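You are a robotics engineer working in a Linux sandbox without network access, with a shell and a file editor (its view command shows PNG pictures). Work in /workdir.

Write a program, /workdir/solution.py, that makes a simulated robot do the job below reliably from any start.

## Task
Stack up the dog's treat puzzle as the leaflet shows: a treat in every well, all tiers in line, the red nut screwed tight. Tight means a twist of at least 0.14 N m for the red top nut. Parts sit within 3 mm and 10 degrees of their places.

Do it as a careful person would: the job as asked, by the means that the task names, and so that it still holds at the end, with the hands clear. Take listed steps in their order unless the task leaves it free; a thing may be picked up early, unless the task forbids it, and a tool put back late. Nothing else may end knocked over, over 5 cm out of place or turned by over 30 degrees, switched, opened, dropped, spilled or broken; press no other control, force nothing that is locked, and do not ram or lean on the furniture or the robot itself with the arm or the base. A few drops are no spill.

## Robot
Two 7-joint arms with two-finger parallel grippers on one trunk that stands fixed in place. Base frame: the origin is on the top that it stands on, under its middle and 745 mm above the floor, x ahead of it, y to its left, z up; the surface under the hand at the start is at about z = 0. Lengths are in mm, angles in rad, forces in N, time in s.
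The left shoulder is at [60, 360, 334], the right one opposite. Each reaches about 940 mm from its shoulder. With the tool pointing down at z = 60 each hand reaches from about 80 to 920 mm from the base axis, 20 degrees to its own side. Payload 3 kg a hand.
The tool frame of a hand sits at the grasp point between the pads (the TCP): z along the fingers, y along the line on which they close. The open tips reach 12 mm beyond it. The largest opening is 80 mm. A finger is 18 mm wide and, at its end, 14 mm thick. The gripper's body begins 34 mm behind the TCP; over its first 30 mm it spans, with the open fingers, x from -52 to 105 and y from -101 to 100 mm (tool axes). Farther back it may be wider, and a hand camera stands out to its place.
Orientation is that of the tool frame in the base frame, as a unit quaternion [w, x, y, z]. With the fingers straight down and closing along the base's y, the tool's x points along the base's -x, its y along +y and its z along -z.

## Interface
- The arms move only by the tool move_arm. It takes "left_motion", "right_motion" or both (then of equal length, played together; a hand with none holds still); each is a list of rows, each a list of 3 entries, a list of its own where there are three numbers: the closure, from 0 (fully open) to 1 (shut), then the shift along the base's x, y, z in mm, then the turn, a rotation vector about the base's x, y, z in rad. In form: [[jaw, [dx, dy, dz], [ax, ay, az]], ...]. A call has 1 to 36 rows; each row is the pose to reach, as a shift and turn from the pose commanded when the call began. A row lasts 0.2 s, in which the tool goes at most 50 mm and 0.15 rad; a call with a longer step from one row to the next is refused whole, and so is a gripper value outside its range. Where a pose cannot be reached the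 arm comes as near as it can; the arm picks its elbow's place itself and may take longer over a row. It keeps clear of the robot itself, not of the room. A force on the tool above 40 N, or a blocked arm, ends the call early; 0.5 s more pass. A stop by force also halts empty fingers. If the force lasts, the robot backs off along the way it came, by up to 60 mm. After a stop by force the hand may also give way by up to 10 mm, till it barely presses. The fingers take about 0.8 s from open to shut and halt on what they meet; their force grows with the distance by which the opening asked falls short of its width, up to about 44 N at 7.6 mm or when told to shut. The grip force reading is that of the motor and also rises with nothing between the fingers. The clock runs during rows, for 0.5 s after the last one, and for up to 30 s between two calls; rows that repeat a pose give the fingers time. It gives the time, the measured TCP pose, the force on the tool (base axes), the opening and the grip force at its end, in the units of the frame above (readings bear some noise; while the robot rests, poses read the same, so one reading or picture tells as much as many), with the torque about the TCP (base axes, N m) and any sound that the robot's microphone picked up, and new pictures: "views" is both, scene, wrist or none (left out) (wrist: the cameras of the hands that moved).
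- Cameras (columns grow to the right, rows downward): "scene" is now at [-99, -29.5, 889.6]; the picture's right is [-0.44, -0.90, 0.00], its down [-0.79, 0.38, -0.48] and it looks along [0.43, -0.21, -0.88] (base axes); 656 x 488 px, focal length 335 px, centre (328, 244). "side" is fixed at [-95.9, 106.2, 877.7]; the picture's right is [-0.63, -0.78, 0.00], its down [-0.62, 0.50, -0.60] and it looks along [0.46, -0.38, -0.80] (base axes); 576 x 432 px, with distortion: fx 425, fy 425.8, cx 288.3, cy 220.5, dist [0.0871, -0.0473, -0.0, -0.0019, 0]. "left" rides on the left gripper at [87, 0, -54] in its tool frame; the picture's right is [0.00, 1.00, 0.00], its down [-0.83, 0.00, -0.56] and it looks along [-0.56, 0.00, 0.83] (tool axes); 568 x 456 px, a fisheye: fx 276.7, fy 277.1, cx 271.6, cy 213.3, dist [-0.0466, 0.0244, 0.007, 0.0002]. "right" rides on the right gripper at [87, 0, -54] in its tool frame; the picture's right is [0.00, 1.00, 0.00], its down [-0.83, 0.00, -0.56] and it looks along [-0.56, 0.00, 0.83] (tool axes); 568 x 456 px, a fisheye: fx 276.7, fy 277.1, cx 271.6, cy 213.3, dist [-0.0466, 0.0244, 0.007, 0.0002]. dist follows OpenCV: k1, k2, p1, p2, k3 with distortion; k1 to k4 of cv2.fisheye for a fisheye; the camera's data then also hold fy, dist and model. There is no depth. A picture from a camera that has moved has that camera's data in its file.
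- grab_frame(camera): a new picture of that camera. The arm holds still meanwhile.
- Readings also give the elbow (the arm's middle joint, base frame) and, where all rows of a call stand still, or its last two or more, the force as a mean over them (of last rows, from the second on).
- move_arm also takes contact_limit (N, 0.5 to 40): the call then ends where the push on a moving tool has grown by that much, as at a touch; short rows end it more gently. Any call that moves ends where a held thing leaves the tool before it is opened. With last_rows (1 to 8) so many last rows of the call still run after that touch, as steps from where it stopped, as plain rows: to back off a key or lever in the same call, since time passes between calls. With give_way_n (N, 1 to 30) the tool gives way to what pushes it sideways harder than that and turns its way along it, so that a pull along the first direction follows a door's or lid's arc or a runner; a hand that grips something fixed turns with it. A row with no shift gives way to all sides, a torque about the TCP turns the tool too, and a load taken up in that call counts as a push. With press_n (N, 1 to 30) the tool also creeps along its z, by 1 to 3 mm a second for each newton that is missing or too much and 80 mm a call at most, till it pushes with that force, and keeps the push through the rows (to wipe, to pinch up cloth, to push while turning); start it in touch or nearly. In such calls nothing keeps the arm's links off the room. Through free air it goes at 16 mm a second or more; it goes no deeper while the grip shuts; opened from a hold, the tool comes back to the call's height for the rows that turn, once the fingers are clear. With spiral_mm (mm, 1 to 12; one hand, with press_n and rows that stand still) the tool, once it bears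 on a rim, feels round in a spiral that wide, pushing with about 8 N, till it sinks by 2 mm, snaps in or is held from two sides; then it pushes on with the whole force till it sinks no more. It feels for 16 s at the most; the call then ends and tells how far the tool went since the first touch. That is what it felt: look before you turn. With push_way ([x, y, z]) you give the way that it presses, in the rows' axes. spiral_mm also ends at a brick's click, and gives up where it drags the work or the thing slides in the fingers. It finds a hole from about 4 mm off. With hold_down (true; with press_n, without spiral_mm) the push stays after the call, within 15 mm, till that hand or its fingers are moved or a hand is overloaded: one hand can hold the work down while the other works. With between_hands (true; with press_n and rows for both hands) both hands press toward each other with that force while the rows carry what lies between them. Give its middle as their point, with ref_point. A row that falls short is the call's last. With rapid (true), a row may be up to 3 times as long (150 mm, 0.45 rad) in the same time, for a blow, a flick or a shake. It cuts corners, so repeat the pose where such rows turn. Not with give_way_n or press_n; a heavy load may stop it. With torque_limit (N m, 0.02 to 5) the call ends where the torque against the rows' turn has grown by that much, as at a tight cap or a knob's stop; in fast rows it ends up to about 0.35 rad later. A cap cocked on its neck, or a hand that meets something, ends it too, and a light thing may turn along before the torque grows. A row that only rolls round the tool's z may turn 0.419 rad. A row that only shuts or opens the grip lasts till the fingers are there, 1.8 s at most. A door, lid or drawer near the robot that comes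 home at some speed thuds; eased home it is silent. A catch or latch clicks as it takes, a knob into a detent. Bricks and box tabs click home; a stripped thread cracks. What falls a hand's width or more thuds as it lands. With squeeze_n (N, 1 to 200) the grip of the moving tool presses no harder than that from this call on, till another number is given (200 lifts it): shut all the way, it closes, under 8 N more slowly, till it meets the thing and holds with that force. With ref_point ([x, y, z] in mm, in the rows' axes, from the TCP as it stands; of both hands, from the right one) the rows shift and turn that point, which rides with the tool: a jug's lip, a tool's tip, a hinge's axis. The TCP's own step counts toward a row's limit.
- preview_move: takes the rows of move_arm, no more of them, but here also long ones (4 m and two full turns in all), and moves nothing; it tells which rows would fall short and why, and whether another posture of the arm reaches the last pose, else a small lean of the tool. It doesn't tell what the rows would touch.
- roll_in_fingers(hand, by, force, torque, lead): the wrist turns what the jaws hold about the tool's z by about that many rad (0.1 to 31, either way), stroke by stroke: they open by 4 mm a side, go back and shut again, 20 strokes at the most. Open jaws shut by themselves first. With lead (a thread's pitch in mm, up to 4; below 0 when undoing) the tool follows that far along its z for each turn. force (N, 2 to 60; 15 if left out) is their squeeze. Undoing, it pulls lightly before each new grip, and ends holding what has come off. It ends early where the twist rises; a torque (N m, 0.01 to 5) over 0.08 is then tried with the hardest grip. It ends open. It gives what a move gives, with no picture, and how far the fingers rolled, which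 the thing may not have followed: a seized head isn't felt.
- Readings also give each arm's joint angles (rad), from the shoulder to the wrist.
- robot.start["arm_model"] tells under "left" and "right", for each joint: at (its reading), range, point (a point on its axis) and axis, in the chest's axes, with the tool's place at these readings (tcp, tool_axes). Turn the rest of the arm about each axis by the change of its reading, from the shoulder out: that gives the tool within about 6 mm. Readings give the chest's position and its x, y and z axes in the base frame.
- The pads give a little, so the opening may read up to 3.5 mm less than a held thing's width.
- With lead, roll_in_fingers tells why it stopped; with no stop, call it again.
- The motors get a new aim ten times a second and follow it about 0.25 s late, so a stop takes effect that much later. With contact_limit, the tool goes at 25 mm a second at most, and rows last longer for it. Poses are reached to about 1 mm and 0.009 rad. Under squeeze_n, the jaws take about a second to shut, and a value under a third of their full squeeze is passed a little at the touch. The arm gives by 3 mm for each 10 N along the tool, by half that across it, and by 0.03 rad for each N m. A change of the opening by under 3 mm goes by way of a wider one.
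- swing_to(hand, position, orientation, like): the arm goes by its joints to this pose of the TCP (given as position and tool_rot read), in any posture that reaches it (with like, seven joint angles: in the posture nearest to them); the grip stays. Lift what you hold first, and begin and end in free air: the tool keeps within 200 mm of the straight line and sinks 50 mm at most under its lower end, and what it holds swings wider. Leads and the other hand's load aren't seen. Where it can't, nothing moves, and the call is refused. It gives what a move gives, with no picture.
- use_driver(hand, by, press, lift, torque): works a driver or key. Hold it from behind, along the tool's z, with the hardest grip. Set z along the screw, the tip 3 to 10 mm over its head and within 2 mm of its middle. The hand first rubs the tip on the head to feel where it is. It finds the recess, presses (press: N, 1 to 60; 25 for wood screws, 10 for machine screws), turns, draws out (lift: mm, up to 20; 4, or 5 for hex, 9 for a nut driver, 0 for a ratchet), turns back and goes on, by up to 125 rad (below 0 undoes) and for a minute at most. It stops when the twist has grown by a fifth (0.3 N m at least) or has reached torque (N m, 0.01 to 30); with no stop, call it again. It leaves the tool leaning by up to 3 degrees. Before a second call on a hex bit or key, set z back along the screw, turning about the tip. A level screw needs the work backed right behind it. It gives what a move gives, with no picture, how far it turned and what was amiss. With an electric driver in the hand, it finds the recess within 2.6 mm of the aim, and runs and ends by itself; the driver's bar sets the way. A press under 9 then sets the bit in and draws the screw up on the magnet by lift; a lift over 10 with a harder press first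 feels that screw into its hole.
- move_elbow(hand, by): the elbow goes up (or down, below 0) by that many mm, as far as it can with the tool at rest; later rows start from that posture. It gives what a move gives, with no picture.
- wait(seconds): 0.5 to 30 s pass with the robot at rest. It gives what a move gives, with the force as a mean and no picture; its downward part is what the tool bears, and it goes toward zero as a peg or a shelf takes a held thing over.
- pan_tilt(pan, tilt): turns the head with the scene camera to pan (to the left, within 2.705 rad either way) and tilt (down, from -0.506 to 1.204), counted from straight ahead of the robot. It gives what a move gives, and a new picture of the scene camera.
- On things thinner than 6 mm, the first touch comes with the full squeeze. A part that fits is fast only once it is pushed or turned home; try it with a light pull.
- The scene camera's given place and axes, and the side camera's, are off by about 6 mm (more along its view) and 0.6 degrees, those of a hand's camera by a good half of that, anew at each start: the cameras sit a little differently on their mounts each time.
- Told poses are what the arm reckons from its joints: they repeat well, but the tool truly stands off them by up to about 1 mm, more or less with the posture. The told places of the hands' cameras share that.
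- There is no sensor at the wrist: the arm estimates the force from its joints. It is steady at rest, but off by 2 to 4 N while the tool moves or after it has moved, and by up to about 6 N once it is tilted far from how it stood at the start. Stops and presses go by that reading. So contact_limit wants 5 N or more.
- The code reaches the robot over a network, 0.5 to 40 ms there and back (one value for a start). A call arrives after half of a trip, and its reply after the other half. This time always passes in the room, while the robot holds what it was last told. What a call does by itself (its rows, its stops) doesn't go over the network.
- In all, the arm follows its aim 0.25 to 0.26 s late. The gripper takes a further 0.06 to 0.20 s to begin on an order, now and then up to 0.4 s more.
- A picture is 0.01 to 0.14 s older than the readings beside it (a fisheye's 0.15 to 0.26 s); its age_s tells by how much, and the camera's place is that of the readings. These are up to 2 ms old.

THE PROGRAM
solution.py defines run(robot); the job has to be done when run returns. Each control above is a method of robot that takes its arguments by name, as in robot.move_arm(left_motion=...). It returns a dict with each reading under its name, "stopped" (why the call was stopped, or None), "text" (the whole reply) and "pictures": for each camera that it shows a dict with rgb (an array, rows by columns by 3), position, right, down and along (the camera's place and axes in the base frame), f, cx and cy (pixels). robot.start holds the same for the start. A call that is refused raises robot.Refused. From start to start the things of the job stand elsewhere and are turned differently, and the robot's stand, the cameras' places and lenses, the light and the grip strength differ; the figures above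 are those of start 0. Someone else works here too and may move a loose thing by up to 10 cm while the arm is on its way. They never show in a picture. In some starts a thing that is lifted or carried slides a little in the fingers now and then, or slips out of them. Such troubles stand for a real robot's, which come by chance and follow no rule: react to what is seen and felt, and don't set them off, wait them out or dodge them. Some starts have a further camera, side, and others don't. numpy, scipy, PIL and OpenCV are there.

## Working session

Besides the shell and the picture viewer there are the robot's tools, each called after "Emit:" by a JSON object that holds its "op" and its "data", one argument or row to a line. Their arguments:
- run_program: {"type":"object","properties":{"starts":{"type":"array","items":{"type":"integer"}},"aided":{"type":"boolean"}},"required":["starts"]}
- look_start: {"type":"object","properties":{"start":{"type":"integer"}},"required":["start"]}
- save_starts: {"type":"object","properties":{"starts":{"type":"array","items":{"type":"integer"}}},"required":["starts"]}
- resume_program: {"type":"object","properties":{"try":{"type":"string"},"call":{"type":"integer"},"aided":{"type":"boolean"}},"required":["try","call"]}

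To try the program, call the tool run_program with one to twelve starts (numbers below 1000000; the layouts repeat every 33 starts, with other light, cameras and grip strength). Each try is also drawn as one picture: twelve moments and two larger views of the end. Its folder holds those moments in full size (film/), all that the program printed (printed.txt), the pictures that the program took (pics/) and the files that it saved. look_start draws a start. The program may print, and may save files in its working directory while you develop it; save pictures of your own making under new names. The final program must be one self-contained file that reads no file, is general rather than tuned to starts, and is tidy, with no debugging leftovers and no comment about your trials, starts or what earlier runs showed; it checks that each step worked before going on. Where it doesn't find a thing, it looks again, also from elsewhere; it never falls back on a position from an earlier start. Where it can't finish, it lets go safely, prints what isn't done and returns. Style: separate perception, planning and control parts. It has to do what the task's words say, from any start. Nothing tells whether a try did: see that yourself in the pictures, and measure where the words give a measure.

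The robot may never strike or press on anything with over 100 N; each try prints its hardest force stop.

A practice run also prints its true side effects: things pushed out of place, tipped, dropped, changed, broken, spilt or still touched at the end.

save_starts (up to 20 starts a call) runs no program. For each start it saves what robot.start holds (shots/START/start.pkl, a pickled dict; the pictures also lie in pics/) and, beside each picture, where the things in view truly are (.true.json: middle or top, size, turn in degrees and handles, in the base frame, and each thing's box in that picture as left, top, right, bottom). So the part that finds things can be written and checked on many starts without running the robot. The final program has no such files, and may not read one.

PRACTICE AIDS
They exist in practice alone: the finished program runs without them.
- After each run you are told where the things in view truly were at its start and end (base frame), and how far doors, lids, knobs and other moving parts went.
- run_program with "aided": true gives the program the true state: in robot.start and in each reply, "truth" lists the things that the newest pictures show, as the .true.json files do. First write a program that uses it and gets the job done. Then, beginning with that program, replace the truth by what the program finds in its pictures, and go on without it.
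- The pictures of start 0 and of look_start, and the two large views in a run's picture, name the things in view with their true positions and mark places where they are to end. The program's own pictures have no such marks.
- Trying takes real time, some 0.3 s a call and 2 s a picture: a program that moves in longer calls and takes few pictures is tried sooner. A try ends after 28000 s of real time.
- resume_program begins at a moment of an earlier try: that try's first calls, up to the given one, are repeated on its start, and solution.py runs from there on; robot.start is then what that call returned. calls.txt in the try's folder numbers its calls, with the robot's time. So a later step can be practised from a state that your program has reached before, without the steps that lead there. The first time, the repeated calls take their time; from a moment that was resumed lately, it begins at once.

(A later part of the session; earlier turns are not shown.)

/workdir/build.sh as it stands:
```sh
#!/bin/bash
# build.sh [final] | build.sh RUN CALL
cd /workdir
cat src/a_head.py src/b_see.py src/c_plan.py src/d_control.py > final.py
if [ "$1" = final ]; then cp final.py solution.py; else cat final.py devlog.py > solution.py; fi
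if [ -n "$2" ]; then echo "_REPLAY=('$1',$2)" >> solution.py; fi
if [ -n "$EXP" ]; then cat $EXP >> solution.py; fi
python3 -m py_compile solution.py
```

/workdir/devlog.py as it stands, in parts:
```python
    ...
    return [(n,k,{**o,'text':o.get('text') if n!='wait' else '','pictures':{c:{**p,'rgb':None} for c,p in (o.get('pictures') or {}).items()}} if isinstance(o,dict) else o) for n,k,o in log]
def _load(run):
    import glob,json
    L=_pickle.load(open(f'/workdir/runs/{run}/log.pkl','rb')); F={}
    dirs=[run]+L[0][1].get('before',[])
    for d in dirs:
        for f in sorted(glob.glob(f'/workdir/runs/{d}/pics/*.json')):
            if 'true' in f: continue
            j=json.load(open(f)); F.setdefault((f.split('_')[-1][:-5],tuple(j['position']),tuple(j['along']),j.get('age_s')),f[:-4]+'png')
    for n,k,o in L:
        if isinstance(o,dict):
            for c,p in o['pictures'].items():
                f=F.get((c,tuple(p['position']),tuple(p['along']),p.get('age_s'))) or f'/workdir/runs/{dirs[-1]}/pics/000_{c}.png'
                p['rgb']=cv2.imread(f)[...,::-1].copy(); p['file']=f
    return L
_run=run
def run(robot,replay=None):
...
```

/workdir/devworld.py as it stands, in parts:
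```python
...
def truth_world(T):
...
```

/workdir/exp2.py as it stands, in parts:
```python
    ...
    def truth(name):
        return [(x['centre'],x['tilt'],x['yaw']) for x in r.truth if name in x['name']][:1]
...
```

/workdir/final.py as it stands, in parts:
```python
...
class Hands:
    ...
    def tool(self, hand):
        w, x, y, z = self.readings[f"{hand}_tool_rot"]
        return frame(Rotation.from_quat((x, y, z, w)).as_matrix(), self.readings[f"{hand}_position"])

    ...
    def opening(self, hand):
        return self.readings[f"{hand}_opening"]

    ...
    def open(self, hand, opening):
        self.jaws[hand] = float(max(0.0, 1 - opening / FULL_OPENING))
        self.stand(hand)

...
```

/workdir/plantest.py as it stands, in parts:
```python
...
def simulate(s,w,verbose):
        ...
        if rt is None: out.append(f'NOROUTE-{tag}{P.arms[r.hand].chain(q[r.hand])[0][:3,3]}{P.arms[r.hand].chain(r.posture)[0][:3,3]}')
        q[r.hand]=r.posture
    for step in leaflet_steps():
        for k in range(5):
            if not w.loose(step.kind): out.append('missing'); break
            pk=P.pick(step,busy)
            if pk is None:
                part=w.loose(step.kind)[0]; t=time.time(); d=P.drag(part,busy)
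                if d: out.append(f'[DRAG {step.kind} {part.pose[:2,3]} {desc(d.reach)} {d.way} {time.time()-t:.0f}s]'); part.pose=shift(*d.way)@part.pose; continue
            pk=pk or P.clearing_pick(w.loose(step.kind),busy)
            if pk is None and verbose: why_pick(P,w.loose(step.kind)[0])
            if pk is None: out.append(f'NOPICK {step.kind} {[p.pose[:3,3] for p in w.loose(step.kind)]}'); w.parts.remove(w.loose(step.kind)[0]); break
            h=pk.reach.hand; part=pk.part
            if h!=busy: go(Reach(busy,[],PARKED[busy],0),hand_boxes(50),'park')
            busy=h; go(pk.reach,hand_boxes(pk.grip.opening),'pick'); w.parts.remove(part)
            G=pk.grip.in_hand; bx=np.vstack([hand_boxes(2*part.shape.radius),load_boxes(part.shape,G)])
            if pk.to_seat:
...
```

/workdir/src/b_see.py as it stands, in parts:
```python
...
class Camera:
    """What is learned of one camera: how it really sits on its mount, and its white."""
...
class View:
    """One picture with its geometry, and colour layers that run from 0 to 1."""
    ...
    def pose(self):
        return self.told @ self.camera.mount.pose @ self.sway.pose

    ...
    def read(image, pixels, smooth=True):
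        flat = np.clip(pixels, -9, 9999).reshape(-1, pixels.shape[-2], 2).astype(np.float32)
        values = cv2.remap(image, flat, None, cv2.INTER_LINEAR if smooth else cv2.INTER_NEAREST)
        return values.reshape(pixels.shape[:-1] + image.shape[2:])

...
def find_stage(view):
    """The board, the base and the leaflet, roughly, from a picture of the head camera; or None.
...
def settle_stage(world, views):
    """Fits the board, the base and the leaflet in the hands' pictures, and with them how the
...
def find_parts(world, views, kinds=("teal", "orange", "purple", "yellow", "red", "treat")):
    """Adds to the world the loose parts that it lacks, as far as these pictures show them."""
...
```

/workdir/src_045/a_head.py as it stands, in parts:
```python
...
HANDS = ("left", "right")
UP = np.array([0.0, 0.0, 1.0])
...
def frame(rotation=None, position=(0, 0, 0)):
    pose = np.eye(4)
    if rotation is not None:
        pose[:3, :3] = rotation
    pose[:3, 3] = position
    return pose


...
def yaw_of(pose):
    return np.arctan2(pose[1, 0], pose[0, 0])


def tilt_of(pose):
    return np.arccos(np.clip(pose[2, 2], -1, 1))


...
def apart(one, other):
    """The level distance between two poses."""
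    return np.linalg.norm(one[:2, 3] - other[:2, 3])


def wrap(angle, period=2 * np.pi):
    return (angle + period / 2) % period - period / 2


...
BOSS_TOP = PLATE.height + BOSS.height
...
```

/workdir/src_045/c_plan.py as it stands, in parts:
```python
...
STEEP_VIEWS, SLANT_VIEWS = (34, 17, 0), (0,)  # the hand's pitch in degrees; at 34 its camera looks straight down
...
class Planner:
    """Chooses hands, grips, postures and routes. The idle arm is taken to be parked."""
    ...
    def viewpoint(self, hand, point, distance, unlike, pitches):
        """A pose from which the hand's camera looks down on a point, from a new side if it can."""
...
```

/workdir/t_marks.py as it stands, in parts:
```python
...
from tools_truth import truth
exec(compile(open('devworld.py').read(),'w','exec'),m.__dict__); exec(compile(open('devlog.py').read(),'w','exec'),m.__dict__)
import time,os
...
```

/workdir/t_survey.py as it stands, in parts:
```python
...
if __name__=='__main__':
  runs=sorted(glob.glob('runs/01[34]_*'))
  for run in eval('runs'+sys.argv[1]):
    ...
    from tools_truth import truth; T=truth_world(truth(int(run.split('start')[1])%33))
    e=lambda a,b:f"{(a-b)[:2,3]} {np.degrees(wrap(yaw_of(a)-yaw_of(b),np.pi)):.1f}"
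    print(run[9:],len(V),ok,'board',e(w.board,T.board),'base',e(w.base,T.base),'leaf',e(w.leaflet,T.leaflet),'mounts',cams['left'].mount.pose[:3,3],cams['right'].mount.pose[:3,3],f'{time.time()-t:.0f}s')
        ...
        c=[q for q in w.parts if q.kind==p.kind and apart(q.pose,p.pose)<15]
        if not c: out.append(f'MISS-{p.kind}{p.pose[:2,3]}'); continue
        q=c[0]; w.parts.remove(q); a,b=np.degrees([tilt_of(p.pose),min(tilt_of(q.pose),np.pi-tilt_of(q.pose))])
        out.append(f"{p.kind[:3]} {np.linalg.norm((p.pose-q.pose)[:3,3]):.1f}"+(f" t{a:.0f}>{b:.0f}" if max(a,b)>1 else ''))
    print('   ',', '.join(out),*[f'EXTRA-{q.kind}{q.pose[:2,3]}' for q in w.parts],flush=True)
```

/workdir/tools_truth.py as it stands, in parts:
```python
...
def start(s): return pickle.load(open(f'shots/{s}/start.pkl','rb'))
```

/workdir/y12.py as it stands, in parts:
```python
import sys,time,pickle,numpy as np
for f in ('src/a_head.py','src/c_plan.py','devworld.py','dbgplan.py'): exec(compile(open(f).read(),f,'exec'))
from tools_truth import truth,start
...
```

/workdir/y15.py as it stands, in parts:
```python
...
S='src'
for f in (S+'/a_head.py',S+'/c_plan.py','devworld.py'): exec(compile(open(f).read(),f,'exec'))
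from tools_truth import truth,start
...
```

Emit:
{"op": "run_program", "data": {
  "starts": [122,125,126,127,128,129,130,131]
}}

```text
start 122: the program ran to its end; ended at 78 s after 36 calls; force stops 0; side effects: none; picture: runs/046_start122/film.png
truly, at the start (base frame, mm): teal puzzle tier middle [611.0, -358.0, 21.0], turned -112.0 degrees; orange puzzle tier middle [283.0, -35.0, 21.0], turned -135.0 degrees; purple puzzle tier middle [219.0, 28.0, 21.0], turned -135.0 degrees; yellow puzzle cover middle [516.0, -269.0, 17.0], turned -135.0 degrees; round dog treat middle [108.0, -224.0, 8.0], turned 169.0 degrees; round dog treat middle [393.0, -127.0, 18.0], turned -53.0 degrees; round dog treat middle [90.0, -93.0, 18.0], turned 22.0 degrees; round dog treat middle [512.0, -146.0, 18.0], turned -108.0 degrees; round dog treat middle [192.0, -264.0, 8.0], turned -129.0 degrees; round dog treat middle [418.0, -33.0, 18.0], turned 156.0 degrees; round dog treat middle [121.0, 45.0, 8.0], turned 6.0 degrees; round dog treat middle [483.0, -209.0, 18.0], turned -83.0 degrees; red top nut middle [289.0, -366.0, 11.0], turned 70.0 degrees; puzzle leaflet middle [594.0, -28.0, 133.0], turned -45.0 degrees; white toy board middle [364.0, -187.0, 5.0], turned -45.0 degrees; puzzle base middle [322.0, -230.0, 74.0], turned -45.0 degrees
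truly, at the end (base frame, mm): teal puzzle tier middle [611.0, -358.0, 21.0], turned -112.0 degrees; orange puzzle tier middle [283.0, -35.0, 21.0], turned -135.0 degrees; purple puzzle tier middle [219.0, 28.0, 21.0], turned -135.0 degrees; yellow puzzle cover middle [516.0, -269.0, 17.0], turned -135.0 degrees; round dog treat middle [108.0, -224.0, 8.0], turned 169.0 degrees; round dog treat middle [393.0, -127.0, 18.0], turned -53.0 degrees; round dog treat middle [90.0, -93.0, 18.0], turned 22.0 degrees; round dog treat middle [512.0, -146.0, 18.0], turned -108.0 degrees; round dog treat middle [192.0, -264.0, 8.0], turned -129.0 degrees; round dog treat middle [418.0, -33.0, 18.0], turned 156.0 degrees; round dog treat middle [121.0, 45.0, 8.0], turned 6.0 degrees; round dog treat middle [483.0, -209.0, 18.0], turned -83.0 degrees; red top nut middle [289.0, -366.0, 11.0], turned 70.0 degrees
The puzzle is stacked and its nut is tight.
S13
MB 235 real 136 s; cpu 23 calls 37

start 125: the program ran to its end; ended at 79 s after 33 calls; force stops 0; side effects: none; picture: runs/046_start125/film.png
truly, at the start (base frame, mm): teal puzzle tier middle [506.0, -493.0, 21.0], turned -119.0 degrees; orange puzzle tier middle [391.0, -47.0, 21.0], turned 145.0 degrees; purple puzzle tier middle [255.0, -7.0, 21.0], turned -135.0 degrees; yellow puzzle cover middle [558.0, -233.0, 17.0], turned -43.0 degrees; round dog treat middle [128.0, -33.0, 12.0], turned -136.0 degrees; round dog treat middle [281.0, -146.0, 18.0], turned 39.0 degrees; round dog treat middle [150.0, -214.0, 8.0], turned 90.0 degrees; round dog treat middle [549.0, -348.0, 18.0], turned -60.0 degrees; round dog treat middle [77.0, -146.0, 12.0], turned 136.0 degrees; round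 dog treat middle [691.0, -425.0, 8.0], turned -38.0 degrees; round dog treat middle [168.0, -76.0, 18.0], turned -91.0 degrees; round dog treat middle [393.0, -486.0, 8.0], turned -175.0 degrees; red top nut middle [207.0, 38.0, 18.0], turned -29.0 degrees; puzzle leaflet middle [639.0, -71.0, 133.0], turned -47.0 degrees; puzzle base middle [357.0, -265.0, 74.0], turned -45.0 degrees; white toy board middle [400.0, -223.0, 5.0], turned -45.0 degrees
truly, at the end (base frame, mm): teal puzzle tier middle [506.0, -493.0, 21.0], turned -119.0 degrees; orange puzzle tier middle [391.0, -47.0, 21.0], turned 145.0 degrees; purple puzzle tier middle [255.0, -7.0, 21.0], turned -135.0 degrees; yellow puzzle cover middle [558.0, -233.0, 17.0], turned -43.0 degrees; round dog treat middle [128.0, -33.0, 12.0], turned -136.0 degrees; round dog treat middle [281.0, -146.0, 18.0], turned 39.0 degrees; round dog treat middle [150.0, -214.0, 8.0], turned 90.0 degrees; round dog treat middle [549.0, -348.0, 18.0], turned -60.0 degrees; round dog treat middle [77.0, -146.0, 12.0], turned 136.0 degrees; round dog treat middle [691.0, -425.0, 8.0], turned -38.0 degrees; round dog treat middle [168.0, -76.0, 18.0], turned -91.0 degrees; round dog treat middle [393.0, -486.0, 8.0], turned -175.0 degrees; red top nut middle [207.0, 38.0, 18.0], turned -29.0 degrees
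The puzzle is stacked and its nut is tight.
S13
MB 234 real 164 s; cpu 27 calls 34

start 126: the program ran to its end; ended at 95 s after 36 calls; force stops 0; side effects: none; picture: runs/046_start126/film.png
truly, at the start (base frame, mm): teal puzzle tier middle [636.0, -405.0, 21.0], turned -44.0 degrees; orange puzzle tier middle [346.0, 33.0, 21.0], turned -137.0 degrees; purple puzzle tier middle [188.0, 22.0, 18.0], turned -144.0 degrees; yellow puzzle cover middle [493.0, -548.0, 16.0], turned -136.0 degrees; round dog treat middle [558.0, -207.0, 18.0], turned -54.0 degrees; round dog treat middle [284.0, -318.0, 18.0], turned 89.0 degrees; round dog treat middle [257.0, -383.0, 8.0], turned 42.0 degrees; round dog treat middle [636.0, -324.0, 18.0], turned 40.0 degrees; round dog treat middle [344.0, -384.0, 18.0], turned -122.0 degrees; round dog treat middle [424.0, -105.0, 18.0], turned -171.0 degrees; round dog treat middle [120.0, -84.0, 18.0], turned -88.0 degrees; round dog treat middle [527.0, -237.0, 18.0], turned -133.0 degrees; red top nut middle [482.0, -176.0, 21.0], turned 65.0 degrees; puzzle leaflet middle [629.0, -64.0, 133.0], turned -45.0 degrees; white toy board middle [400.0, -223.0, 5.0], turned -45.0 degrees; puzzle base middle [357.0, -265.0, 74.0], turned -45.0 degrees
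truly, at the end (base frame, mm): teal puzzle tier middle [636.0, -405.0, 21.0], turned -44.0 degrees; orange puzzle tier middle [346.0, 33.0, 21.0], turned -137.0 degrees; purple puzzle tier middle [188.0, 22.0, 18.0], turned -144.0 degrees; yellow puzzle cover middle [493.0, -548.0, 16.0], turned -136.0 degrees; round dog treat middle [558.0, -207.0, 18.0], turned -54.0 degrees; round dog treat middle [284.0, -318.0, 18.0], turned 89.0 degrees; round dog treat middle [257.0, -383.0, 8.0], turned 42.0 degrees; round dog treat middle [636.0, -324.0, 18.0], turned 40.0 degrees; round dog treat middle [344.0, -384.0, 18.0], turned -122.0 degrees; round dog treat middle [424.0, -105.0, 18.0], turned -171.0 degrees; round dog treat middle [120.0, -84.0, 18.0], turned -88.0 degrees; round dog treat middle [527.0, -237.0, 18.0], turned -133.0 degrees; red top nut middle [482.0, -176.0, 21.0], turned 65.0 degrees
The puzzle is stacked and its nut is tight.
S13
MB 237 real 200 s; cpu 32 calls 37

start 127: the program ran to its end; ended at 97 s after 36 calls; force stops 0; side effects: none; picture: runs/046_start127/film.png
truly, at the start (base frame, mm): teal puzzle tier middle [408.0, -522.0, 11.0], turned -55.0 degrees; orange puzzle tier middle [318.0, -71.0, 21.0], turned -135.0 degrees; purple puzzle tier middle [230.0, 11.0, 21.0], turned 38.0 degrees; yellow puzzle cover middle [552.0, -304.0, 17.0], turned -135.0 degrees; round dog treat middle [106.0, -58.0, 12.0], turned 47.0 degrees; round dog treat middle [597.0, -509.0, 8.0], turned 22.0 degrees; round dog treat middle [248.0, -325.0, 8.0], turned -134.0 degrees; round dog treat middle [213.0, -281.0, 8.0], turned 89.0 degrees; round dog treat middle [81.0, -209.0, 8.0], turned 65.0 degrees; round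 dog treat middle [523.0, -511.0, 18.0], turned -24.0 degrees; round dog treat middle [289.0, -348.0, 8.0], turned 48.0 degrees; round dog treat middle [546.0, -168.0, 18.0], turned -153.0 degrees; red top nut middle [389.0, -158.0, 21.0], turned 178.0 degrees; puzzle leaflet middle [650.0, -77.0, 133.0], turned -44.0 degrees; puzzle base middle [357.0, -265.0, 74.0], turned -45.0 degrees; white toy board middle [400.0, -223.0, 5.0], turned -45.0 degrees
truly, at the end (base frame, mm): teal puzzle tier middle [408.0, -522.0, 11.0], turned -55.0 degrees; orange puzzle tier middle [318.0, -71.0, 21.0], turned -135.0 degrees; purple puzzle tier middle [230.0, 11.0, 21.0], turned 38.0 degrees; yellow puzzle cover middle [552.0, -304.0, 17.0], turned -135.0 degrees; round dog treat middle [106.0, -58.0, 12.0], turned 47.0 degrees; round dog treat middle [597.0, -509.0, 8.0], turned 22.0 degrees; round dog treat middle [248.0, -325.0, 8.0], turned -134.0 degrees; round dog treat middle [213.0, -281.0, 8.0], turned 89.0 degrees; round dog treat middle [81.0, -209.0, 8.0], turned 65.0 degrees; round dog treat middle [523.0, -511.0, 18.0], turned -24.0 degrees; round dog treat middle [289.0, -348.0, 8.0], turned 48.0 degrees; round dog treat middle [546.0, -168.0, 18.0], turned -153.0 degrees; red top nut middle [389.0, -158.0, 21.0], turned 178.0 degrees
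The puzzle is stacked and its nut is tight.
S13
MB 236 real 200 s; cpu 35 calls 37

start 128: the program ran to its end; ended at 62 s after 26 calls; force stops 0; side effects: none; picture: runs/046_start128/film.png
truly, at the start (base frame, mm): teal puzzle tier middle [545.0, -438.0, 21.0], turned -135.0 degrees; orange puzzle tier middle [248.0, -141.0, 21.0], turned -135.0 degrees; purple puzzle tier middle [197.0, -37.0, 21.0], turned -109.0 degrees; yellow puzzle cover middle [481.0, -375.0, 17.0], turned -135.0 degrees; round dog treat middle [277.0, -490.0, 8.0], turned -54.0 degrees; round dog treat middle [434.0, -600.0, 18.0], turned -91.0 degrees; round dog treat middle [222.0, -481.0, 8.0], turned 160.0 degrees; round dog treat middle [235.0, -445.0, 12.0], turned 138.0 degrees; round dog treat middle [301.0, -194.0, 18.0], turned 65.0 degrees; round dog treat middle [565.0, -542.0, 8.0], turned -43.0 degrees; round dog treat middle [11.0, -180.0, 18.0], turned 90.0 degrees; round dog treat middle [434.0, -250.0, 18.0], turned -131.0 degrees; red top nut middle [494.0, -271.0, 21.0], turned 69.0 degrees; puzzle leaflet middle [572.0, -145.0, 133.0], turned -46.0 degrees; puzzle base middle [286.0, -336.0, 74.0], turned -45.0 degrees; white toy board middle [329.0, -293.0, 5.0], turned -45.0 degrees
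truly, at the end (base frame, mm): teal puzzle tier middle [545.0, -438.0, 21.0], turned -135.0 degrees; orange puzzle tier middle [248.0, -141.0, 21.0], turned -135.0 degrees; purple puzzle tier middle [197.0, -37.0, 21.0], turned -109.0 degrees; yellow puzzle cover middle [481.0, -375.0, 17.0], turned -135.0 degrees; round dog treat middle [277.0, -490.0, 8.0], turned -54.0 degrees; round dog treat middle [434.0, -600.0, 18.0], turned -91.0 degrees; round dog treat middle [222.0, -481.0, 8.0], turned 160.0 degrees; round dog treat middle [235.0, -445.0, 12.0], turned 138.0 degrees; round dog treat middle [301.0, -194.0, 18.0], turned 65.0 degrees; round dog treat middle [565.0, -542.0, 8.0], turned -43.0 degrees; round dog treat middle [11.0, -180.0, 18.0], turned 90.0 degrees; round dog treat middle [434.0, -250.0, 18.0], turned -131.0 degrees; red top nut middle [494.0, -271.0, 21.0], turned 69.0 degrees
The puzzle is stacked and its nut is tight.
S13
MB 220 real 139 s; cpu 21 calls 27

start 129: the program ran to its end; ended at 85 s after 36 calls; force stops 0; side effects: none; picture: runs/046_start129/film.png
truly, at the start (base frame, mm): teal puzzle tier middle [529.0, -488.0, 21.0], turned -119.0 degrees; orange puzzle tier middle [318.0, -71.0, 21.0], turned -135.0 degrees; purple puzzle tier middle [217.0, 41.0, 20.0], turned 146.0 degrees; yellow puzzle cover middle [541.0, -242.0, 17.0], turned 103.0 degrees; round dog treat middle [224.0, -146.0, 18.0], turned -21.0 degrees; round dog treat middle [230.0, -204.0, 18.0], turned 54.0 degrees; round dog treat middle [245.0, -365.0, 8.0], turned -120.0 degrees; round dog treat middle [432.0, -429.0, 18.0], turned -173.0 degrees; round dog treat middle [383.0, -102.0, 18.0], turned 172.0 degrees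; round dog treat middle [200.0, -293.0, 8.0], turned -178.0 degrees; round dog treat middle [188.0, -48.0, 18.0], turned 71.0 degrees; round dog treat middle [412.0, -483.0, 8.0], turned -51.0 degrees; red top nut middle [407.0, -160.0, 21.0], turned -5.0 degrees; puzzle leaflet middle [640.0, -72.0, 133.0], turned -47.0 degrees; puzzle base middle [357.0, -265.0, 74.0], turned -45.0 degrees; white toy board middle [400.0, -223.0, 5.0], turned -45.0 degrees
truly, at the end (base frame, mm): teal puzzle tier middle [529.0, -488.0, 21.0], turned -119.0 degrees; orange puzzle tier middle [318.0, -71.0, 21.0], turned -135.0 degrees; purple puzzle tier middle [217.0, 41.0, 20.0], turned 146.0 degrees; yellow puzzle cover middle [541.0, -242.0, 17.0], turned 103.0 degrees; round dog treat middle [224.0, -146.0, 18.0], turned -21.0 degrees; round dog treat middle [230.0, -204.0, 18.0], turned 54.0 degrees; round dog treat middle [245.0, -365.0, 8.0], turned -120.0 degrees; round dog treat middle [432.0, -429.0, 18.0], turned -173.0 degrees; round dog treat middle [383.0, -102.0, 18.0], turned 172.0 degrees; round dog treat middle [200.0, -293.0, 8.0], turned -178.0 degrees; round dog treat middle [188.0, -48.0, 18.0], turned 71.0 degrees; round dog treat middle [412.0, -483.0, 8.0], turned -51.0 degrees; red top nut middle [407.0, -160.0, 21.0], turned -5.0 degrees
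The puzzle is stacked and its nut is tight.
S13
MB 235 real 159 s; cpu 23 calls 37

start 130: the program ran to its end; ended at 83 s after 33 calls; force stops 0; side effects: none; picture: runs/046_start130/film.png
truly, at the start (base frame, mm): teal puzzle tier middle [567.0, -510.0, 20.0], turned 170.0 degrees; orange puzzle tier middle [318.0, -71.0, 21.0], turned -135.0 degrees; purple puzzle tier middle [236.0, 20.0, 21.0], turned 180.0 degrees; yellow puzzle cover middle [575.0, -227.0, 17.0], turned -53.0 degrees; round dog treat middle [514.0, -281.0, 18.0], turned 5.0 degrees; round dog treat middle [380.0, -150.0, 18.0], turned -59.0 degrees; round dog treat middle [235.0, -355.0, 8.0], turned -68.0 degrees; round dog treat middle [388.0, -420.0, 18.0], turned -125.0 degrees; round dog treat middle [323.0, -384.0, 12.0], turned -46.0 degrees; round dog treat middle [563.0, -339.0, 18.0], turned -51.0 degrees; round dog treat middle [219.0, -182.0, 18.0], turned -119.0 degrees; round dog treat middle [493.0, -351.0, 18.0], turned 167.0 degrees; red top nut middle [418.0, -112.0, 21.0], turned -7.0 degrees; puzzle leaflet middle [629.0, -64.0, 133.0], turned -45.0 degrees; puzzle base middle [357.0, -265.0, 74.0], turned -45.0 degrees; white toy board middle [400.0, -223.0, 5.0], turned -45.0 degrees
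truly, at the end (base frame, mm): teal puzzle tier middle [567.0, -510.0, 20.0], turned 170.0 degrees; orange puzzle tier middle [318.0, -71.0, 21.0], turned -135.0 degrees; purple puzzle tier middle [236.0, 20.0, 21.0], turned 180.0 degrees; yellow puzzle cover middle [575.0, -227.0, 17.0], turned -53.0 degrees; round dog treat middle [514.0, -281.0, 18.0], turned 5.0 degrees; round dog treat middle [380.0, -150.0, 18.0], turned -59.0 degrees; round dog treat middle [235.0, -355.0, 8.0], turned -68.0 degrees; round dog treat middle [388.0, -420.0, 18.0], turned -125.0 degrees; round dog treat middle [323.0, -384.0, 12.0], turned -46.0 degrees; round dog treat middle [563.0, -339.0, 18.0], turned -51.0 degrees; round dog treat middle [219.0, -182.0, 18.0], turned -119.0 degrees; round dog treat middle [493.0, -351.0, 18.0], turned 167.0 degrees; red top nut middle [418.0, -112.0, 21.0], turned -7.0 degrees
The puzzle is stacked and its nut is tight.
S13
MB 237 real 168 s; cpu 29 calls 34

start 131: the program ran to its end; ended at 86 s after 36 calls; force stops 0; side effects: none; picture: runs/046_start131/film.png
truly, at the start (base frame, mm): teal puzzle tier middle [661.0, -385.0, 21.0], turned 122.0 degrees; orange puzzle tier middle [212.0, -339.0, 16.0], turned -136.0 degrees; purple puzzle tier middle [203.0, -80.0, 21.0], turned 29.0 degrees; yellow puzzle cover middle [552.0, -304.0, 17.0], turned -135.0 degrees; round dog treat middle [456.0, -153.0, 18.0], turned 112.0 degrees; round dog treat middle [466.0, -548.0, 8.0], turned 149.0 degrees; round dog treat middle [478.0, -194.0, 18.0], turned -52.0 degrees; round dog treat middle [540.0, -533.0, 13.0], turned -90.0 degrees; round dog treat middle [141.0, -224.0, 8.0], turned -28.0 degrees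; round dog treat middle [621.0, -491.0, 8.0], turned 165.0 degrees; round dog treat middle [359.0, -16.0, 18.0], turned -151.0 degrees; round dog treat middle [403.0, -472.0, 12.0], turned -39.0 degrees; red top nut middle [424.0, -67.0, 21.0], turned 103.0 degrees; puzzle leaflet middle [629.0, -64.0, 133.0], turned -45.0 degrees; white toy board middle [400.0, -223.0, 5.0], turned -45.0 degrees; puzzle base middle [357.0, -265.0, 74.0], turned -45.0 degrees
truly, at the end (base frame, mm): teal puzzle tier middle [661.0, -385.0, 21.0], turned 122.0 degrees; orange puzzle tier middle [212.0, -339.0, 16.0], turned -136.0 degrees; purple puzzle tier middle [203.0, -80.0, 21.0], turned 29.0 degrees; yellow puzzle cover middle [552.0, -304.0, 17.0], turned -135.0 degrees; round dog treat middle [456.0, -153.0, 18.0], turned 112.0 degrees; round dog treat middle [466.0, -548.0, 8.0], turned 149.0 degrees; round dog treat middle [478.0, -194.0, 18.0], turned -52.0 degrees; round dog treat middle [540.0, -533.0, 13.0], turned -90.0 degrees; round dog treat middle [141.0, -224.0, 8.0], turned -28.0 degrees; round dog treat middle [621.0, -491.0, 8.0], turned 165.0 degrees; round dog treat middle [359.0, -16.0, 18.0], turned -151.0 degrees; round dog treat middle [403.0, -472.0, 12.0], turned -39.0 degrees; red top nut middle [424.0, -67.0, 21.0], turned 103.0 degrees
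The puzzle is stacked and its nut is tight.
S13
MB 235 real 162 s; cpu 24 calls 37
```

```bash
cd /workdir; sed -i "s#runs=sorted(glob.glob('runs/01\[34\]_\*'))#runs=sorted(glob.glob('runs/'+sys.argv[2]+'_*'))#" t_survey.py; (python3 t_survey.py '[:]' 046 > p0.txt 2>&1 &  python3 t_survey.py '[:8]' 028 > p1.txt 2>&1; wait); cat p0.txt; echo; cat p1.txt; cat runs/046_start128/calls.txt | tr '\n' ';'
```

```text
Traceback (most recent call last):
  File "/workdir/t_survey.py", line 12, in <module>
    t=time.time(); L,cams,w,E,O,V,ok=survey(run[5:])
                                     ~~~~~~^^^^^^^^^
  File "/workdir/t_survey.py", line 6, in survey
    w=find_stage(View(L[0][2]['pictures']['scene'],cams['scene']))
                 ~~~~^^^^^^^^^^^^^^^^^^^^^^^^^^^^^^^^^^^^^^^^^^^^
  File "src/b_see.py", line 50, in __init__
    self.mask_hand()
    ~~~~~~~~~~~~~~^^
  File "src/b_see.py", line 54, in mask_hand
    self.clear[2:-2, 2:-2] = 1
    ~~~~~~~~~~^^^^^^^^^^^^
IndexError: too many indices for array: array is 0-dimensional, but 2 were indexed

Traceback (most recent call last):
  File "/workdir/t_survey.py", line 12, in <module>
    t=time.time(); L,cams,w,E,O,V,ok=survey(run[5:])
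                                     ~~~~~~^^^^^^^^^
  File "/workdir/t_survey.py", line 6, in survey
    w=find_stage(View(L[0][2]['pictures']['scene'],cams['scene']))
                 ~~~~^^^^^^^^^^^^^^^^^^^^^^^^^^^^^^^^^^^^^^^^^^^^
  File "src/b_see.py", line 50, in __init__
    self.mask_hand()
    ~~~~~~~~~~~~~~^^
  File "src/b_see.py", line 54, in mask_hand
    self.clear[2:-2, 2:-2] = 1
    ~~~~~~~~~~^^^^^^^^^^^^
IndexError: too many indices for array: array is 0-dimensional, but 2 were indexed
1 2.0 s move_arm;2 4.0 s swing_to;3 6.0 s swing_to;4 7.0 s wait;5 7.0 s grab_frame;6 9.0 s swing_to;7 10.0 s wait;8 10.0 s grab_frame;9 12.7 s swing_to;10 13.7 s wait;11 13.7 s grab_frame;12 18.2 s swing_to;13 22.9 s swing_to;14 23.9 s wait;15 23.9 s grab_frame;16 29.7 s swing_to;17 30.7 s wait;18 30.7 s grab_frame;19 34.3 s swing_to;20 35.2 s move_arm;21 36.2 s wait;22 36.2 s grab_frame;23 38.2 s swing_to;24 39.2 s wait;25 39.2 s grab_frame;26 61.8 s swing_to;
```

```bash
cd /workdir; cat > t_survey2.py <<'E'
import sys,time,numpy as np,glob,pickle
for f in ('src/a_head.py','src/b_see.py','devworld.py'): exec(compile(open(f).read(),f,'exec'))
src=open('devlog.py').read(); import pickle as _pickle
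exec(src[src.index('def _load'):src.index('_run=run')])
np.set_printoptions(precision=1,suppress=True,linewidth=200)
def qpose(p,q): return frame(Rotation.from_quat([*q[1:],q[0]]).as_matrix(),p)
def survey(run):
    L=_load(run); cams={c:Camera() for c in ('scene','left','right')}
    w=find_stage(View(L[0][2]['pictures']['scene'],cams['scene'])); st=dict(L[0][2]); V=[]; H=''
    for n,k,o in L[1:]:
        if not isinstance(o,dict): continue
        st.update(o)
        if n=='move_arm' and any(r[0]>0 for h in HANDS for r in k.get(h+'_motion',[])): break
        if n=='grab_frame':
            c=k['camera']; H+=c[0]; V.append(View(o['pictures'][c],cams[c],qpose(st[c+'_position'],st[c+'_tool_rot']),st[c+'_opening']))
    ok=settle_stage(w,V); find_parts(w,V); return cams,w,H,ok
runs=sorted(glob.glob('runs/'+sys.argv[2]+'_*'))
for run in eval('runs'+sys.argv[1]):
    t=time.time(); cams,w,H,ok=survey(run[5:])
    from tools_truth import truth; T=truth_world(truth(int(run.split('start')[1])%33))
    e=lambda a,b:f"{(a-b)[:2,3]} {np.degrees(wrap(yaw_of(a)-yaw_of(b),np.pi)):.1f}"
    print(run[9:],H,ok,'board',e(w.board,T.board),'base',e(w.base,T.base),'leaf',e(w.leaflet,T.leaflet),f'{time.time()-t:.0f}s')
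    out=[]
    for p in T.parts:
        c=[q for q in w.parts if q.kind==p.kind and apart(q.pose,p.pose)<15]
        if not c: out.append(f'MISS-{p.kind}{p.pose[:2,3]}'); continue
        q=c[0]; w.parts.remove(q); a,b=np.degrees([tilt_of(p.pose),min(tilt_of(q.pose),np.pi-tilt_of(q.pose))])
        out.append(f"{p.kind[:3]} {np.linalg.norm((p.pose-q.pose)[:3,3]):.1f}"+(f" t{a:.0f}>{b:.0f}" if max(a,b)>1 else ''))
    print('   ',', '.join(out),*[f'EXTRA-{q.kind}{q.pose[:2,3]}' for q in w.parts],flush=True)
E
(OMP_NUM_THREADS=1 python3 t_survey2.py '[:]' 046 > p0.txt 2>&1 & OMP_NUM_THREADS=1 python3 t_survey2.py '[:8]' 028 > p1.txt 2>&1; wait); cat p0.txt; echo; cat p1.txt
```

```text
start122 rrrrrlllll True board [-0.2  0.4] -0.2 base [-0.2  1. ] -0.2 leaf [1.5 3.8] -0.1 25s
    tea 1.5, ora 2.1, pur 3.8, yel 1.6, tre 2.4, tre 1.5, tre 3.6, tre 1.7, tre 2.1, tre 2.0, tre 3.5, tre 1.4, red 0.5
start125 rrrrrlllll True board [-1. -0.] -0.0 base [-0.9 -0.3] 0.0 leaf [4.3 1.1] 0.3 33s
    tea 1.5, ora 1.3, pur 2.6, yel 0.7, tre 2.0 t90>90, tre 1.5, tre 2.5, tre 1.3, tre 3.0 t90>90, tre 1.3, tre 2.0, tre 2.1, red 2.3 t25>23
start126 rrrrrlllll True board [-0.5  0.9] -0.1 base [-0.2  0.5] -0.1 leaf [2.4 4.2] -0.1 37s
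    tea 0.9, ora 3.1, pur 3.1 t13>14, yel 1.2 t7>7, tre 1.1, tre 0.8, tre 0.7, tre 1.0, tre 0.5, tre 1.4, tre 3.9, tre 1.0, red 1.3
start127 rrrrrlllll True board [ 0.  -1.4] 0.0 base [-0.2 -1. ] 0.1 leaf [4.1 0.9] -0.1 42s
    tea 3.5, ora 0.9, pur 2.2, yel 1.4, tre 2.7 t90>90, tre 2.7, tre 1.5, tre 1.9, tre 2.2, tre 3.0, tre 1.9, tre 1.5, red 0.6
start128 rrrllll True board [ 0.3 -1.6] 0.1 base [ 0.2 -0.5] 0.1 leaf [5.4 0.8] 0.2 25s
    tea 1.8, ora 1.7, pur 2.8, yel 1.3, tre 2.1, tre 2.8, tre 1.6, tre 1.9 t90>90, tre 1.0, tre 2.9, tre 2.8, tre 0.8, red 1.5
start129 rrrrrlllll True board [-0.3 -0. ] 0.1 base [-0.  -0.3] 0.1 leaf [2.6 4.1] -0.2 28s
    tea 2.2, ora 1.5, pur 2.4 t7>7, yel 1.3, tre 1.3, tre 1.4, tre 1.3, tre 1.8, tre 1.0, tre 1.9, tre 1.9, tre 2.1, red 0.5
start130 rrrrrlllll True board [-0.5 -0.4] 0.1 base [-0.5 -0.1] 0.1 leaf [1.8 3.9] 0.1 34s
    tea 1.8 t8>9, ora 1.9, pur 2.4, yel 1.8, tre 0.9, tre 0.9, tre 1.8, tre 1.4, tre 0.7 t90>90, tre 0.9, tre 2.3, tre 0.9, red 0.9
start131 rrrrrlllll True board [0.1 1. ] -0.1 base [0.5 0.4] -0.1 leaf [5.4 2.5] -0.0 28s
    tea 1.7, ora 0.4 t4>4, pur 2.1, yel 1.3, tre 1.7, tre 1.6, tre 2.0, tre 1.8 t39>33, tre 1.5, tre 2.1, tre 1.9, tre 0.2 t90>90, red 1.9

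start50 rrrrrlllll True board [-0.6  1.1] 0.1 base [0.  0.1] 0.1 leaf [2.3 3.8] -0.1 35s
    tea 1.7 t5>5, ora 1.9, pur 2.5, yel 1.6, tre 1.0, tre 1.1, tre 1.1, tre 0.7, tre 1.6, tre 0.6, tre 1.6, tre 1.4, red 1.0
start54 rrrrrlllll True board [-0.3  1.8] 0.2 base [0.9 0.5] 0.2 leaf [2.6 4.7] 0.1 30s
    tea 3.3 t7>7, ora 1.3, pur 2.3, yel 2.7, tre 1.7, tre 0.9, tre 1.2, tre 1.9, tre 2.6, tre 1.0, tre 1.9 t37>36, tre 1.9, red 2.6
start55 rrrrrlllll True board [-0.5 -0.3] -0.0 base [-0.4 -0.8] -0.0 leaf [1.4 2.9] -0.2 39s
    tea 1.7 t8>9, ora 2.4 t13>14, pur 1.1, yel 1.0, tre 0.7, tre 2.3, tre 4.0 t0>26, tre 3.0, tre 1.6, tre 1.1, tre 0.6, tre 0.8, red 1.8 t25>24
start56 rrrrlllll True board [ 0.3 -0.8] -0.1 base [-0.4 -0.6] -0.2 leaf [2.5 0.5] -0.3 37s
    tea 2.6, ora 0.4, pur 1.5, yel 1.8, tre 1.5, tre 1.2, tre 2.0, tre 1.4, tre 1.5, tre 0.7, tre 1.2, tre 1.3, red 1.6
start57 rrrrrlllll True board [-0.8  0.8] 0.2 base [ 0.  -0.4] 0.1 leaf [1.5 3.6] 0.0 41s
    tea 3.1 t7>7, ora 1.5, pur 2.7, yel 0.8, tre 1.1, tre 2.5, tre 1.0, tre 0.8, tre 2.9, tre 2.4, tre 2.0, tre 1.0, red 1.8
start58 rrrrrlllll True board [-0.9  0.8] 0.0 base [-0.2 -0.2] -0.0 leaf [1.8 3.4] -0.2 36s
    tea 1.8 t9>10, ora 1.5, pur 2.5 t16>17, yel 0.5, tre 1.9, tre 1.7, tre 1.1, tre 1.3 t90>90, tre 1.4, tre 1.0, tre 1.4, tre 2.5, red 1.0
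start59 rrrrrlllll True board [-0.7  1.1] 0.1 base [-0.3  0.3] 0.0 leaf [1.6 3. ] 0.4 39s
    tea 0.9, ora 1.8, pur 2.9, yel 2.0, tre 1.3 t90>90, tre 1.7, tre 1.9, tre 1.5, tre 1.7 t90>90, tre 2.0, tre 1.7, tre 1.5, red 2.5 t25>26
start60 rrrrrlllll True board [10.6 -9.8] -0.0 base [0.3 0.3] -0.1 leaf [2.2 1.5] 0.0 46s
    tea 1.1, ora 9.5, pur 14.0 t13>13, yel 1.3 t7>7, tre 1.0, tre 0.2, tre 0.6, tre 1.0, tre 0.6, tre 0.5, tre 9.5 t0>90, tre 0.8, red 0.9
```

```bash
cd /workdir; ls -d runs/*start{29,62,95,128} 2>/dev/null; for r in $(ls -d runs/*start{29,62} 2>/dev/null); do echo $r; ls $r/pics | grep png | sed -n 5,16p | tr '\n' ' '; echo; done; cat > y16.py <<'E'
import sys,time,pickle,numpy as np
for S in ('src_035','src'):
  for f in (S+'/a_head.py',S+'/c_plan.py','devworld.py'): exec(compile(open(f).read(),f,'exec'))
  from tools_truth import truth,start
  np.set_printoptions(precision=0,suppress=True,linewidth=200)
  for s in (29,23,0):
    st=start(s); w=truth_world(truth(s)); w.parts=[]; P=Planner(st,w)
    for hand in HANDS:
        sides=[]
        for k in range(2):
            r=P.viewpoint(hand,w.base[:3,3]+UP*BOSS_TOP,215,sides,SLANT_VIEWS)
            if r is None: print(S,s,hand,None); continue
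            sides.append(yaw_of(r.poses[0])+np.pi)
            print(S,s,hand,'cost %.1f'%r.cost,'tool',r.poses[0][:3,3],'yaw %.0f'%np.degrees(sides[-1]))
E
python3 y16.py
```

```text
runs/014_start29
runs/027_start29
runs/028_start62
runs/031_start62
runs/045_start128
runs/046_start128
runs/014_start29
003_scene.png 006_right.png 010_right.png 013_right.png 018_right.png 022_right.png 027_left.png 030_left.png 034_left.png 
runs/027_start29

runs/028_start62
005_right.png 009_right.png 012_right.png 019_left.png 023_left.png 027_left.png 030_left.png 034_left.png 039_left.png 043_left.png 050_left.png 054_left.png 
runs/031_start62
005_right.png 009_right.png 012_right.png 019_left.png 023_left.png 027_left.png 030_left.png 034_left.png 040_left.png 044_left.png 051_left.png 055_left.png 
src_035 29 left cost 2.1 tool [ 315. -319.  168.] yaw 210
src_035 29 left cost 4.0 tool [ 318. -345.  168.] yaw 165
src_035 29 right None
src_035 29 right None
src_035 23 left cost 1.1 tool [ 331. -198.  168.] yaw 255
src_035 23 left cost 1.1 tool [ 339. -259.  168.] yaw 120
src_035 23 right cost 2.3 tool [ 351. -213.  168.] yaw 210
src_035 23 right cost 3.6 tool [ 346. -254.  168.] yaw 135
src_035 0 left cost 1.1 tool [ 381. -289.  168.] yaw 135
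src_035 0 left cost 1.1 tool [ 366. -233.  168.] yaw 255
src_035 0 right cost 1.9 tool [ 389. -256.  168.] yaw 195
src_035 0 right cost 2.8 tool [ 374. -294.  168.] yaw 120
src 29 left cost 2.1 tool [ 315. -319.  168.] yaw 210
src 29 left cost 4.0 tool [ 318. -345.  168.] yaw 165
src 29 right None
src 29 right None
src 23 left cost 1.1 tool [ 331. -198.  168.] yaw 255
src 23 left cost 1.1 tool [ 339. -259.  168.] yaw 120
src 23 right cost 2.3 tool [ 351. -213.  168.] yaw 210
src 23 right cost 3.6 tool [ 346. -254.  168.] yaw 135
src 0 left cost 1.1 tool [ 381. -289.  168.] yaw 135
src 0 left cost 1.1 tool [ 366. -233.  168.] yaw 255
src 0 right cost 1.9 tool [ 389. -256.  168.] yaw 195
src 0 right cost 2.8 tool [ 374. -294.  168.] yaw 120
```

```bash
cd /workdir; ./build.sh final; cp -r src src_047; awk 'length>120' solution.py | wc -l; md5sum solution.py
```

```text
0
39ceeed5b7d8389d04bd28c1b8767b34  solution.py
```

Emit:
{"op": "run_program", "data": {
  "starts": [137,138,139,161]
}}

```text
start 137: the program ran to its end; ended at 869 s after 449 calls; force stops 0; side effects: none; picture: runs/047_start137/film.png
truly, at the start (base frame, mm): teal puzzle tier middle [690.0, -411.0, 18.0], turned -28.0 degrees; orange puzzle tier middle [368.0, -69.0, 21.0], turned -62.0 degrees; purple puzzle tier middle [183.0, 36.0, 17.0], turned -150.0 degrees; yellow puzzle cover middle [473.0, -536.0, 15.0], turned 74.0 degrees; round dog treat middle [140.0, -107.0, 18.0], turned 162.0 degrees; round dog treat middle [383.0, -449.0, 12.0], turned 134.0 degrees; round dog treat middle [131.0, -251.0, 8.0], turned 117.0 degrees; round dog treat middle [485.0, -393.0, 18.0], turned 150.0 degrees; round dog treat middle [95.0, -165.0, 8.0], turned -112.0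 degrees; round dog treat middle [216.0, -325.0, 8.0], turned -33.0 degrees; round dog treat middle [307.0, -393.0, 8.0], turned -45.0 degrees; round dog treat middle [624.0, -461.0, 12.0], turned -131.0 degrees; red top nut middle [510.0, -163.0, 21.0], turned -153.0 degrees; puzzle leaflet middle [629.0, -64.0, 133.0], turned -45.0 degrees; puzzle base middle [357.0, -265.0, 74.0], turned -45.0 degrees; white toy board middle [400.0, -223.0, 5.0], turned -45.0 degrees
truly, at the end (base frame, mm): teal puzzle tier middle [356.0, -265.0, 55.0], turned 135.0 degrees; orange puzzle tier middle [357.0, -266.0, 77.0], turned -45.0 degrees; purple puzzle tier middle [357.0, -266.0, 99.0], turned -45.0 degrees; yellow puzzle cover middle [357.0, -266.0, 117.0], turned 135.0 degrees; round dog treat middle [320.0, -228.0, 34.0], turned -107.0 degrees; round dog treat middle [320.0, -228.0, 99.0], turned 1.0 degrees; round dog treat middle [395.0, -302.0, 99.0], turned -78.0 degrees; round dog treat middle [394.0, -303.0, 56.0], turned -15.0 degrees; round dog treat middle [319.0, -227.0, 56.0], turned -67.0 degrees; round dog treat middle [394.0, -303.0, 77.0], turned -78.0 degrees; round dog treat middle [394.0, -302.0, 34.0], turned -165.0 degrees; round dog treat middle [319.0, -228.0, 78.0], turned -125.0 degrees; red top nut middle [357.0, -265.0, 136.0], turned -80.0 degrees
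The puzzle is stacked and its nut is tight.

start 138: the program ran to its end; ended at 937 s after 470 calls; force stops 0; side effects: none; picture: runs/047_start138/film.png
truly, at the start (base frame, mm): teal puzzle tier middle [453.0, -544.0, 11.0], turned 140.0 degrees; orange puzzle tier middle [318.0, -71.0, 21.0], turned -135.0 degrees; purple puzzle tier middle [251.0, 35.0, 21.0], turned 25.0 degrees; yellow puzzle cover middle [552.0, -304.0, 17.0], turned -135.0 degrees; round dog treat middle [190.0, -175.0, 18.0], turned -45.0 degrees; round dog treat middle [364.0, -425.0, 8.0], turned 112.0 degrees; round dog treat middle [397.0, -143.0, 18.0], turned -149.0 degrees; round dog treat middle [578.0, -495.0, 13.0], turned 125.0 degrees; round dog treat middle [243.0, -170.0, 18.0], turned -74.0 degrees; round dog treat middle [547.0, -530.0, 12.0], turned 138.0 degrees; round dog treat middle [125.0, -36.0, 8.0], turned 41.0 degrees; round dog treat middle [485.0, -404.0, 18.0], turned -24.0 degrees; red top nut middle [438.0, -209.0, 21.0], turned -102.0 degrees; puzzle leaflet middle [629.0, -64.0, 133.0], turned -45.0 degrees; puzzle base middle [357.0, -265.0, 74.0], turned -45.0 degrees; white toy board middle [400.0, -223.0, 5.0], turned -45.0 degrees
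truly, at the end (base frame, mm): teal puzzle tier middle [357.0, -265.0, 55.0], turned 135.0 degrees; orange puzzle tier middle [357.0, -265.0, 77.0], turned -45.0 degrees; purple puzzle tier middle [357.0, -265.0, 99.0], turned 135.0 degrees; yellow puzzle cover middle [357.0, -265.0, 117.0], turned 135.0 degrees; round dog treat middle [320.0, -229.0, 56.0], turned 133.0 degrees; round dog treat middle [319.0, -228.0, 77.0], turned -83.0 degrees; round dog treat middle [319.0, -228.0, 34.0], turned 120.0 degrees; round dog treat middle [394.0, -303.0, 99.0], turned 162.0 degrees; round dog treat middle [394.0, -302.0, 34.0], turned 92.0 degrees; round dog treat middle [320.0, -228.0, 99.0], turned -177.0 degrees; round dog treat middle [394.0, -303.0, 78.0], turned 85.0 degrees; round dog treat middle [394.0, -304.0, 56.0], turned 156.0 degrees; red top nut middle [357.0, -265.0, 136.0], turned -161.0 degrees
The puzzle is stacked and its nut is tight.

start 139: the program ran to its end; ended at 800 s after 404 calls; force stops 0; side effects: none; picture: runs/047_start139/film.png
truly, at the start (base frame, mm): teal puzzle tier middle [670.0, -362.0, 21.0], turned 152.0 degrees; orange puzzle tier middle [318.0, -71.0, 21.0], turned -135.0 degrees; purple puzzle tier middle [172.0, -4.0, 19.0], turned 48.0 degrees; yellow puzzle cover middle [552.0, -304.0, 17.0], turned -135.0 degrees; round dog treat middle [294.0, 64.0, 18.0], turned -138.0 degrees; round dog treat middle [364.0, -141.0, 18.0], turned -67.0 degrees; round dog treat middle [382.0, -85.0, 18.0], turned -53.0 degrees; round dog treat middle [581.0, -385.0, 18.0], turned 38.0 degrees; round dog treat middle [215.0, -345.0, 8.0], turned 159.0 degrees; round dog treat middle [298.0,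 -327.0, 18.0], turned -133.0 degrees; round dog treat middle [129.0, -151.0, 18.0], turned -125.0 degrees; round dog treat middle [435.0, -518.0, 8.0], turned 101.0 degrees; red top nut middle [480.0, -190.0, 21.0], turned -68.0 degrees; puzzle leaflet middle [647.0, -79.0, 133.0], turned -43.0 degrees; white toy board middle [400.0, -223.0, 5.0], turned -45.0 degrees; puzzle base middle [357.0, -265.0, 74.0], turned -45.0 degrees
truly, at the end (base frame, mm): teal puzzle tier middle [357.0, -265.0, 55.0], turned 134.0 degrees; orange puzzle tier middle [357.0, -266.0, 77.0], turned -45.0 degrees; purple puzzle tier middle [357.0, -265.0, 99.0], turned 135.0 degrees; yellow puzzle cover middle [357.0, -265.0, 117.0], turned -45.0 degrees; round dog treat middle [319.0, -228.0, 56.0], turned -78.0 degrees; round dog treat middle [394.0, -302.0, 34.0], turned 98.0 degrees; round dog treat middle [394.0, -302.0, 56.0], turned 83.0 degrees; round dog treat middle [394.0, -303.0, 77.0], turned -128.0 degrees; round dog treat middle [319.0, -228.0, 99.0], turned 158.0 degrees; round dog treat middle [320.0, -228.0, 34.0], turned 18.0 degrees; round dog treat middle [320.0, -228.0, 78.0], turned 54.0 degrees; round dog treat middle [394.0, -303.0, 99.0], turned 145.0 degrees; red top nut middle [357.0, -265.0, 136.0], turned 62.0 degrees
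The puzzle is stacked and its nut is tight.

start 161: the program ran to its end; ended at 953 s after 484 calls; force stops 0; side effects: none; picture: runs/047_start161/film.png
truly, at the start (base frame, mm): teal puzzle tier middle [545.0, -438.0, 21.0], turned -135.0 degrees; orange puzzle tier middle [248.0, -141.0, 21.0], turned -135.0 degrees; purple puzzle tier middle [197.0, -37.0, 21.0], turned -109.0 degrees; yellow puzzle cover middle [481.0, -375.0, 17.0], turned -135.0 degrees; round dog treat middle [277.0, -490.0, 8.0], turned -54.0 degrees; round dog treat middle [434.0, -600.0, 18.0], turned -91.0 degrees; round dog treat middle [222.0, -481.0, 8.0], turned 160.0 degrees; round dog treat middle [235.0, -445.0, 12.0], turned 138.0 degrees; round dog treat middle [301.0, -194.0, 18.0], turned 65.0 degrees; round dog treat middle [565.0, -542.0, 8.0], turned -43.0 degrees; round dog treat middle [11.0, -180.0, 18.0], turned 90.0 degrees; round dog treat middle [434.0, -250.0, 18.0], turned -131.0 degrees; red top nut middle [494.0, -271.0, 21.0], turned 69.0 degrees; puzzle leaflet middle [572.0, -145.0, 133.0], turned -46.0 degrees; puzzle base middle [286.0, -336.0, 74.0], turned -45.0 degrees; white toy board middle [329.0, -293.0, 5.0], turned -45.0 degrees
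truly, at the end (base frame, mm): teal puzzle tier middle [503.0, -485.0, 21.0], turned -150.0 degrees; orange puzzle tier middle [247.0, -141.0, 21.0], turned -135.0 degrees; purple puzzle tier middle [196.0, -36.0, 21.0], turned -109.0 degrees; yellow puzzle cover middle [480.0, -374.0, 17.0], turned -135.0 degrees; round dog treat middle [277.0, -490.0, 8.0], turned -54.0 degrees; round dog treat middle [434.0, -599.0, 18.0], turned -91.0 degrees; round dog treat middle [222.0, -481.0, 8.0], turned 160.0 degrees; round dog treat middle [364.0, -231.0, 22.0], turned 0.0 degrees; round dog treat middle [308.0, -366.0, 34.0], turned 73.0 degrees; round dog treat middle [565.0, -542.0, 8.0], turned -43.0 degrees; round dog treat middle [11.0, -179.0, 18.0], turned 90.0 degrees; round dog treat middle [239.0, -294.0, 34.0], turned 138.0 degrees; red top nut middle [494.0, -270.0, 21.0], turned 69.0 degrees
Trying again: the teal tier did not slide down the post
Trying again: the teal tier did not slide down the post
Trying again: the teal tier is not between the fingers
Trying again: the teal tier is not between the fingers
Giving up: no try succeeded
Not done: the teal tier is not in its place; the treat is not in its place; the treat is not in its place; the orange tier is not in its place; the treat is not in its place; the treat is not in its place; the purple tier is not in its place; the treat is not in its place; the treat is not in its place; the yellow cover is not in its place; the red nut is not in its place
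```

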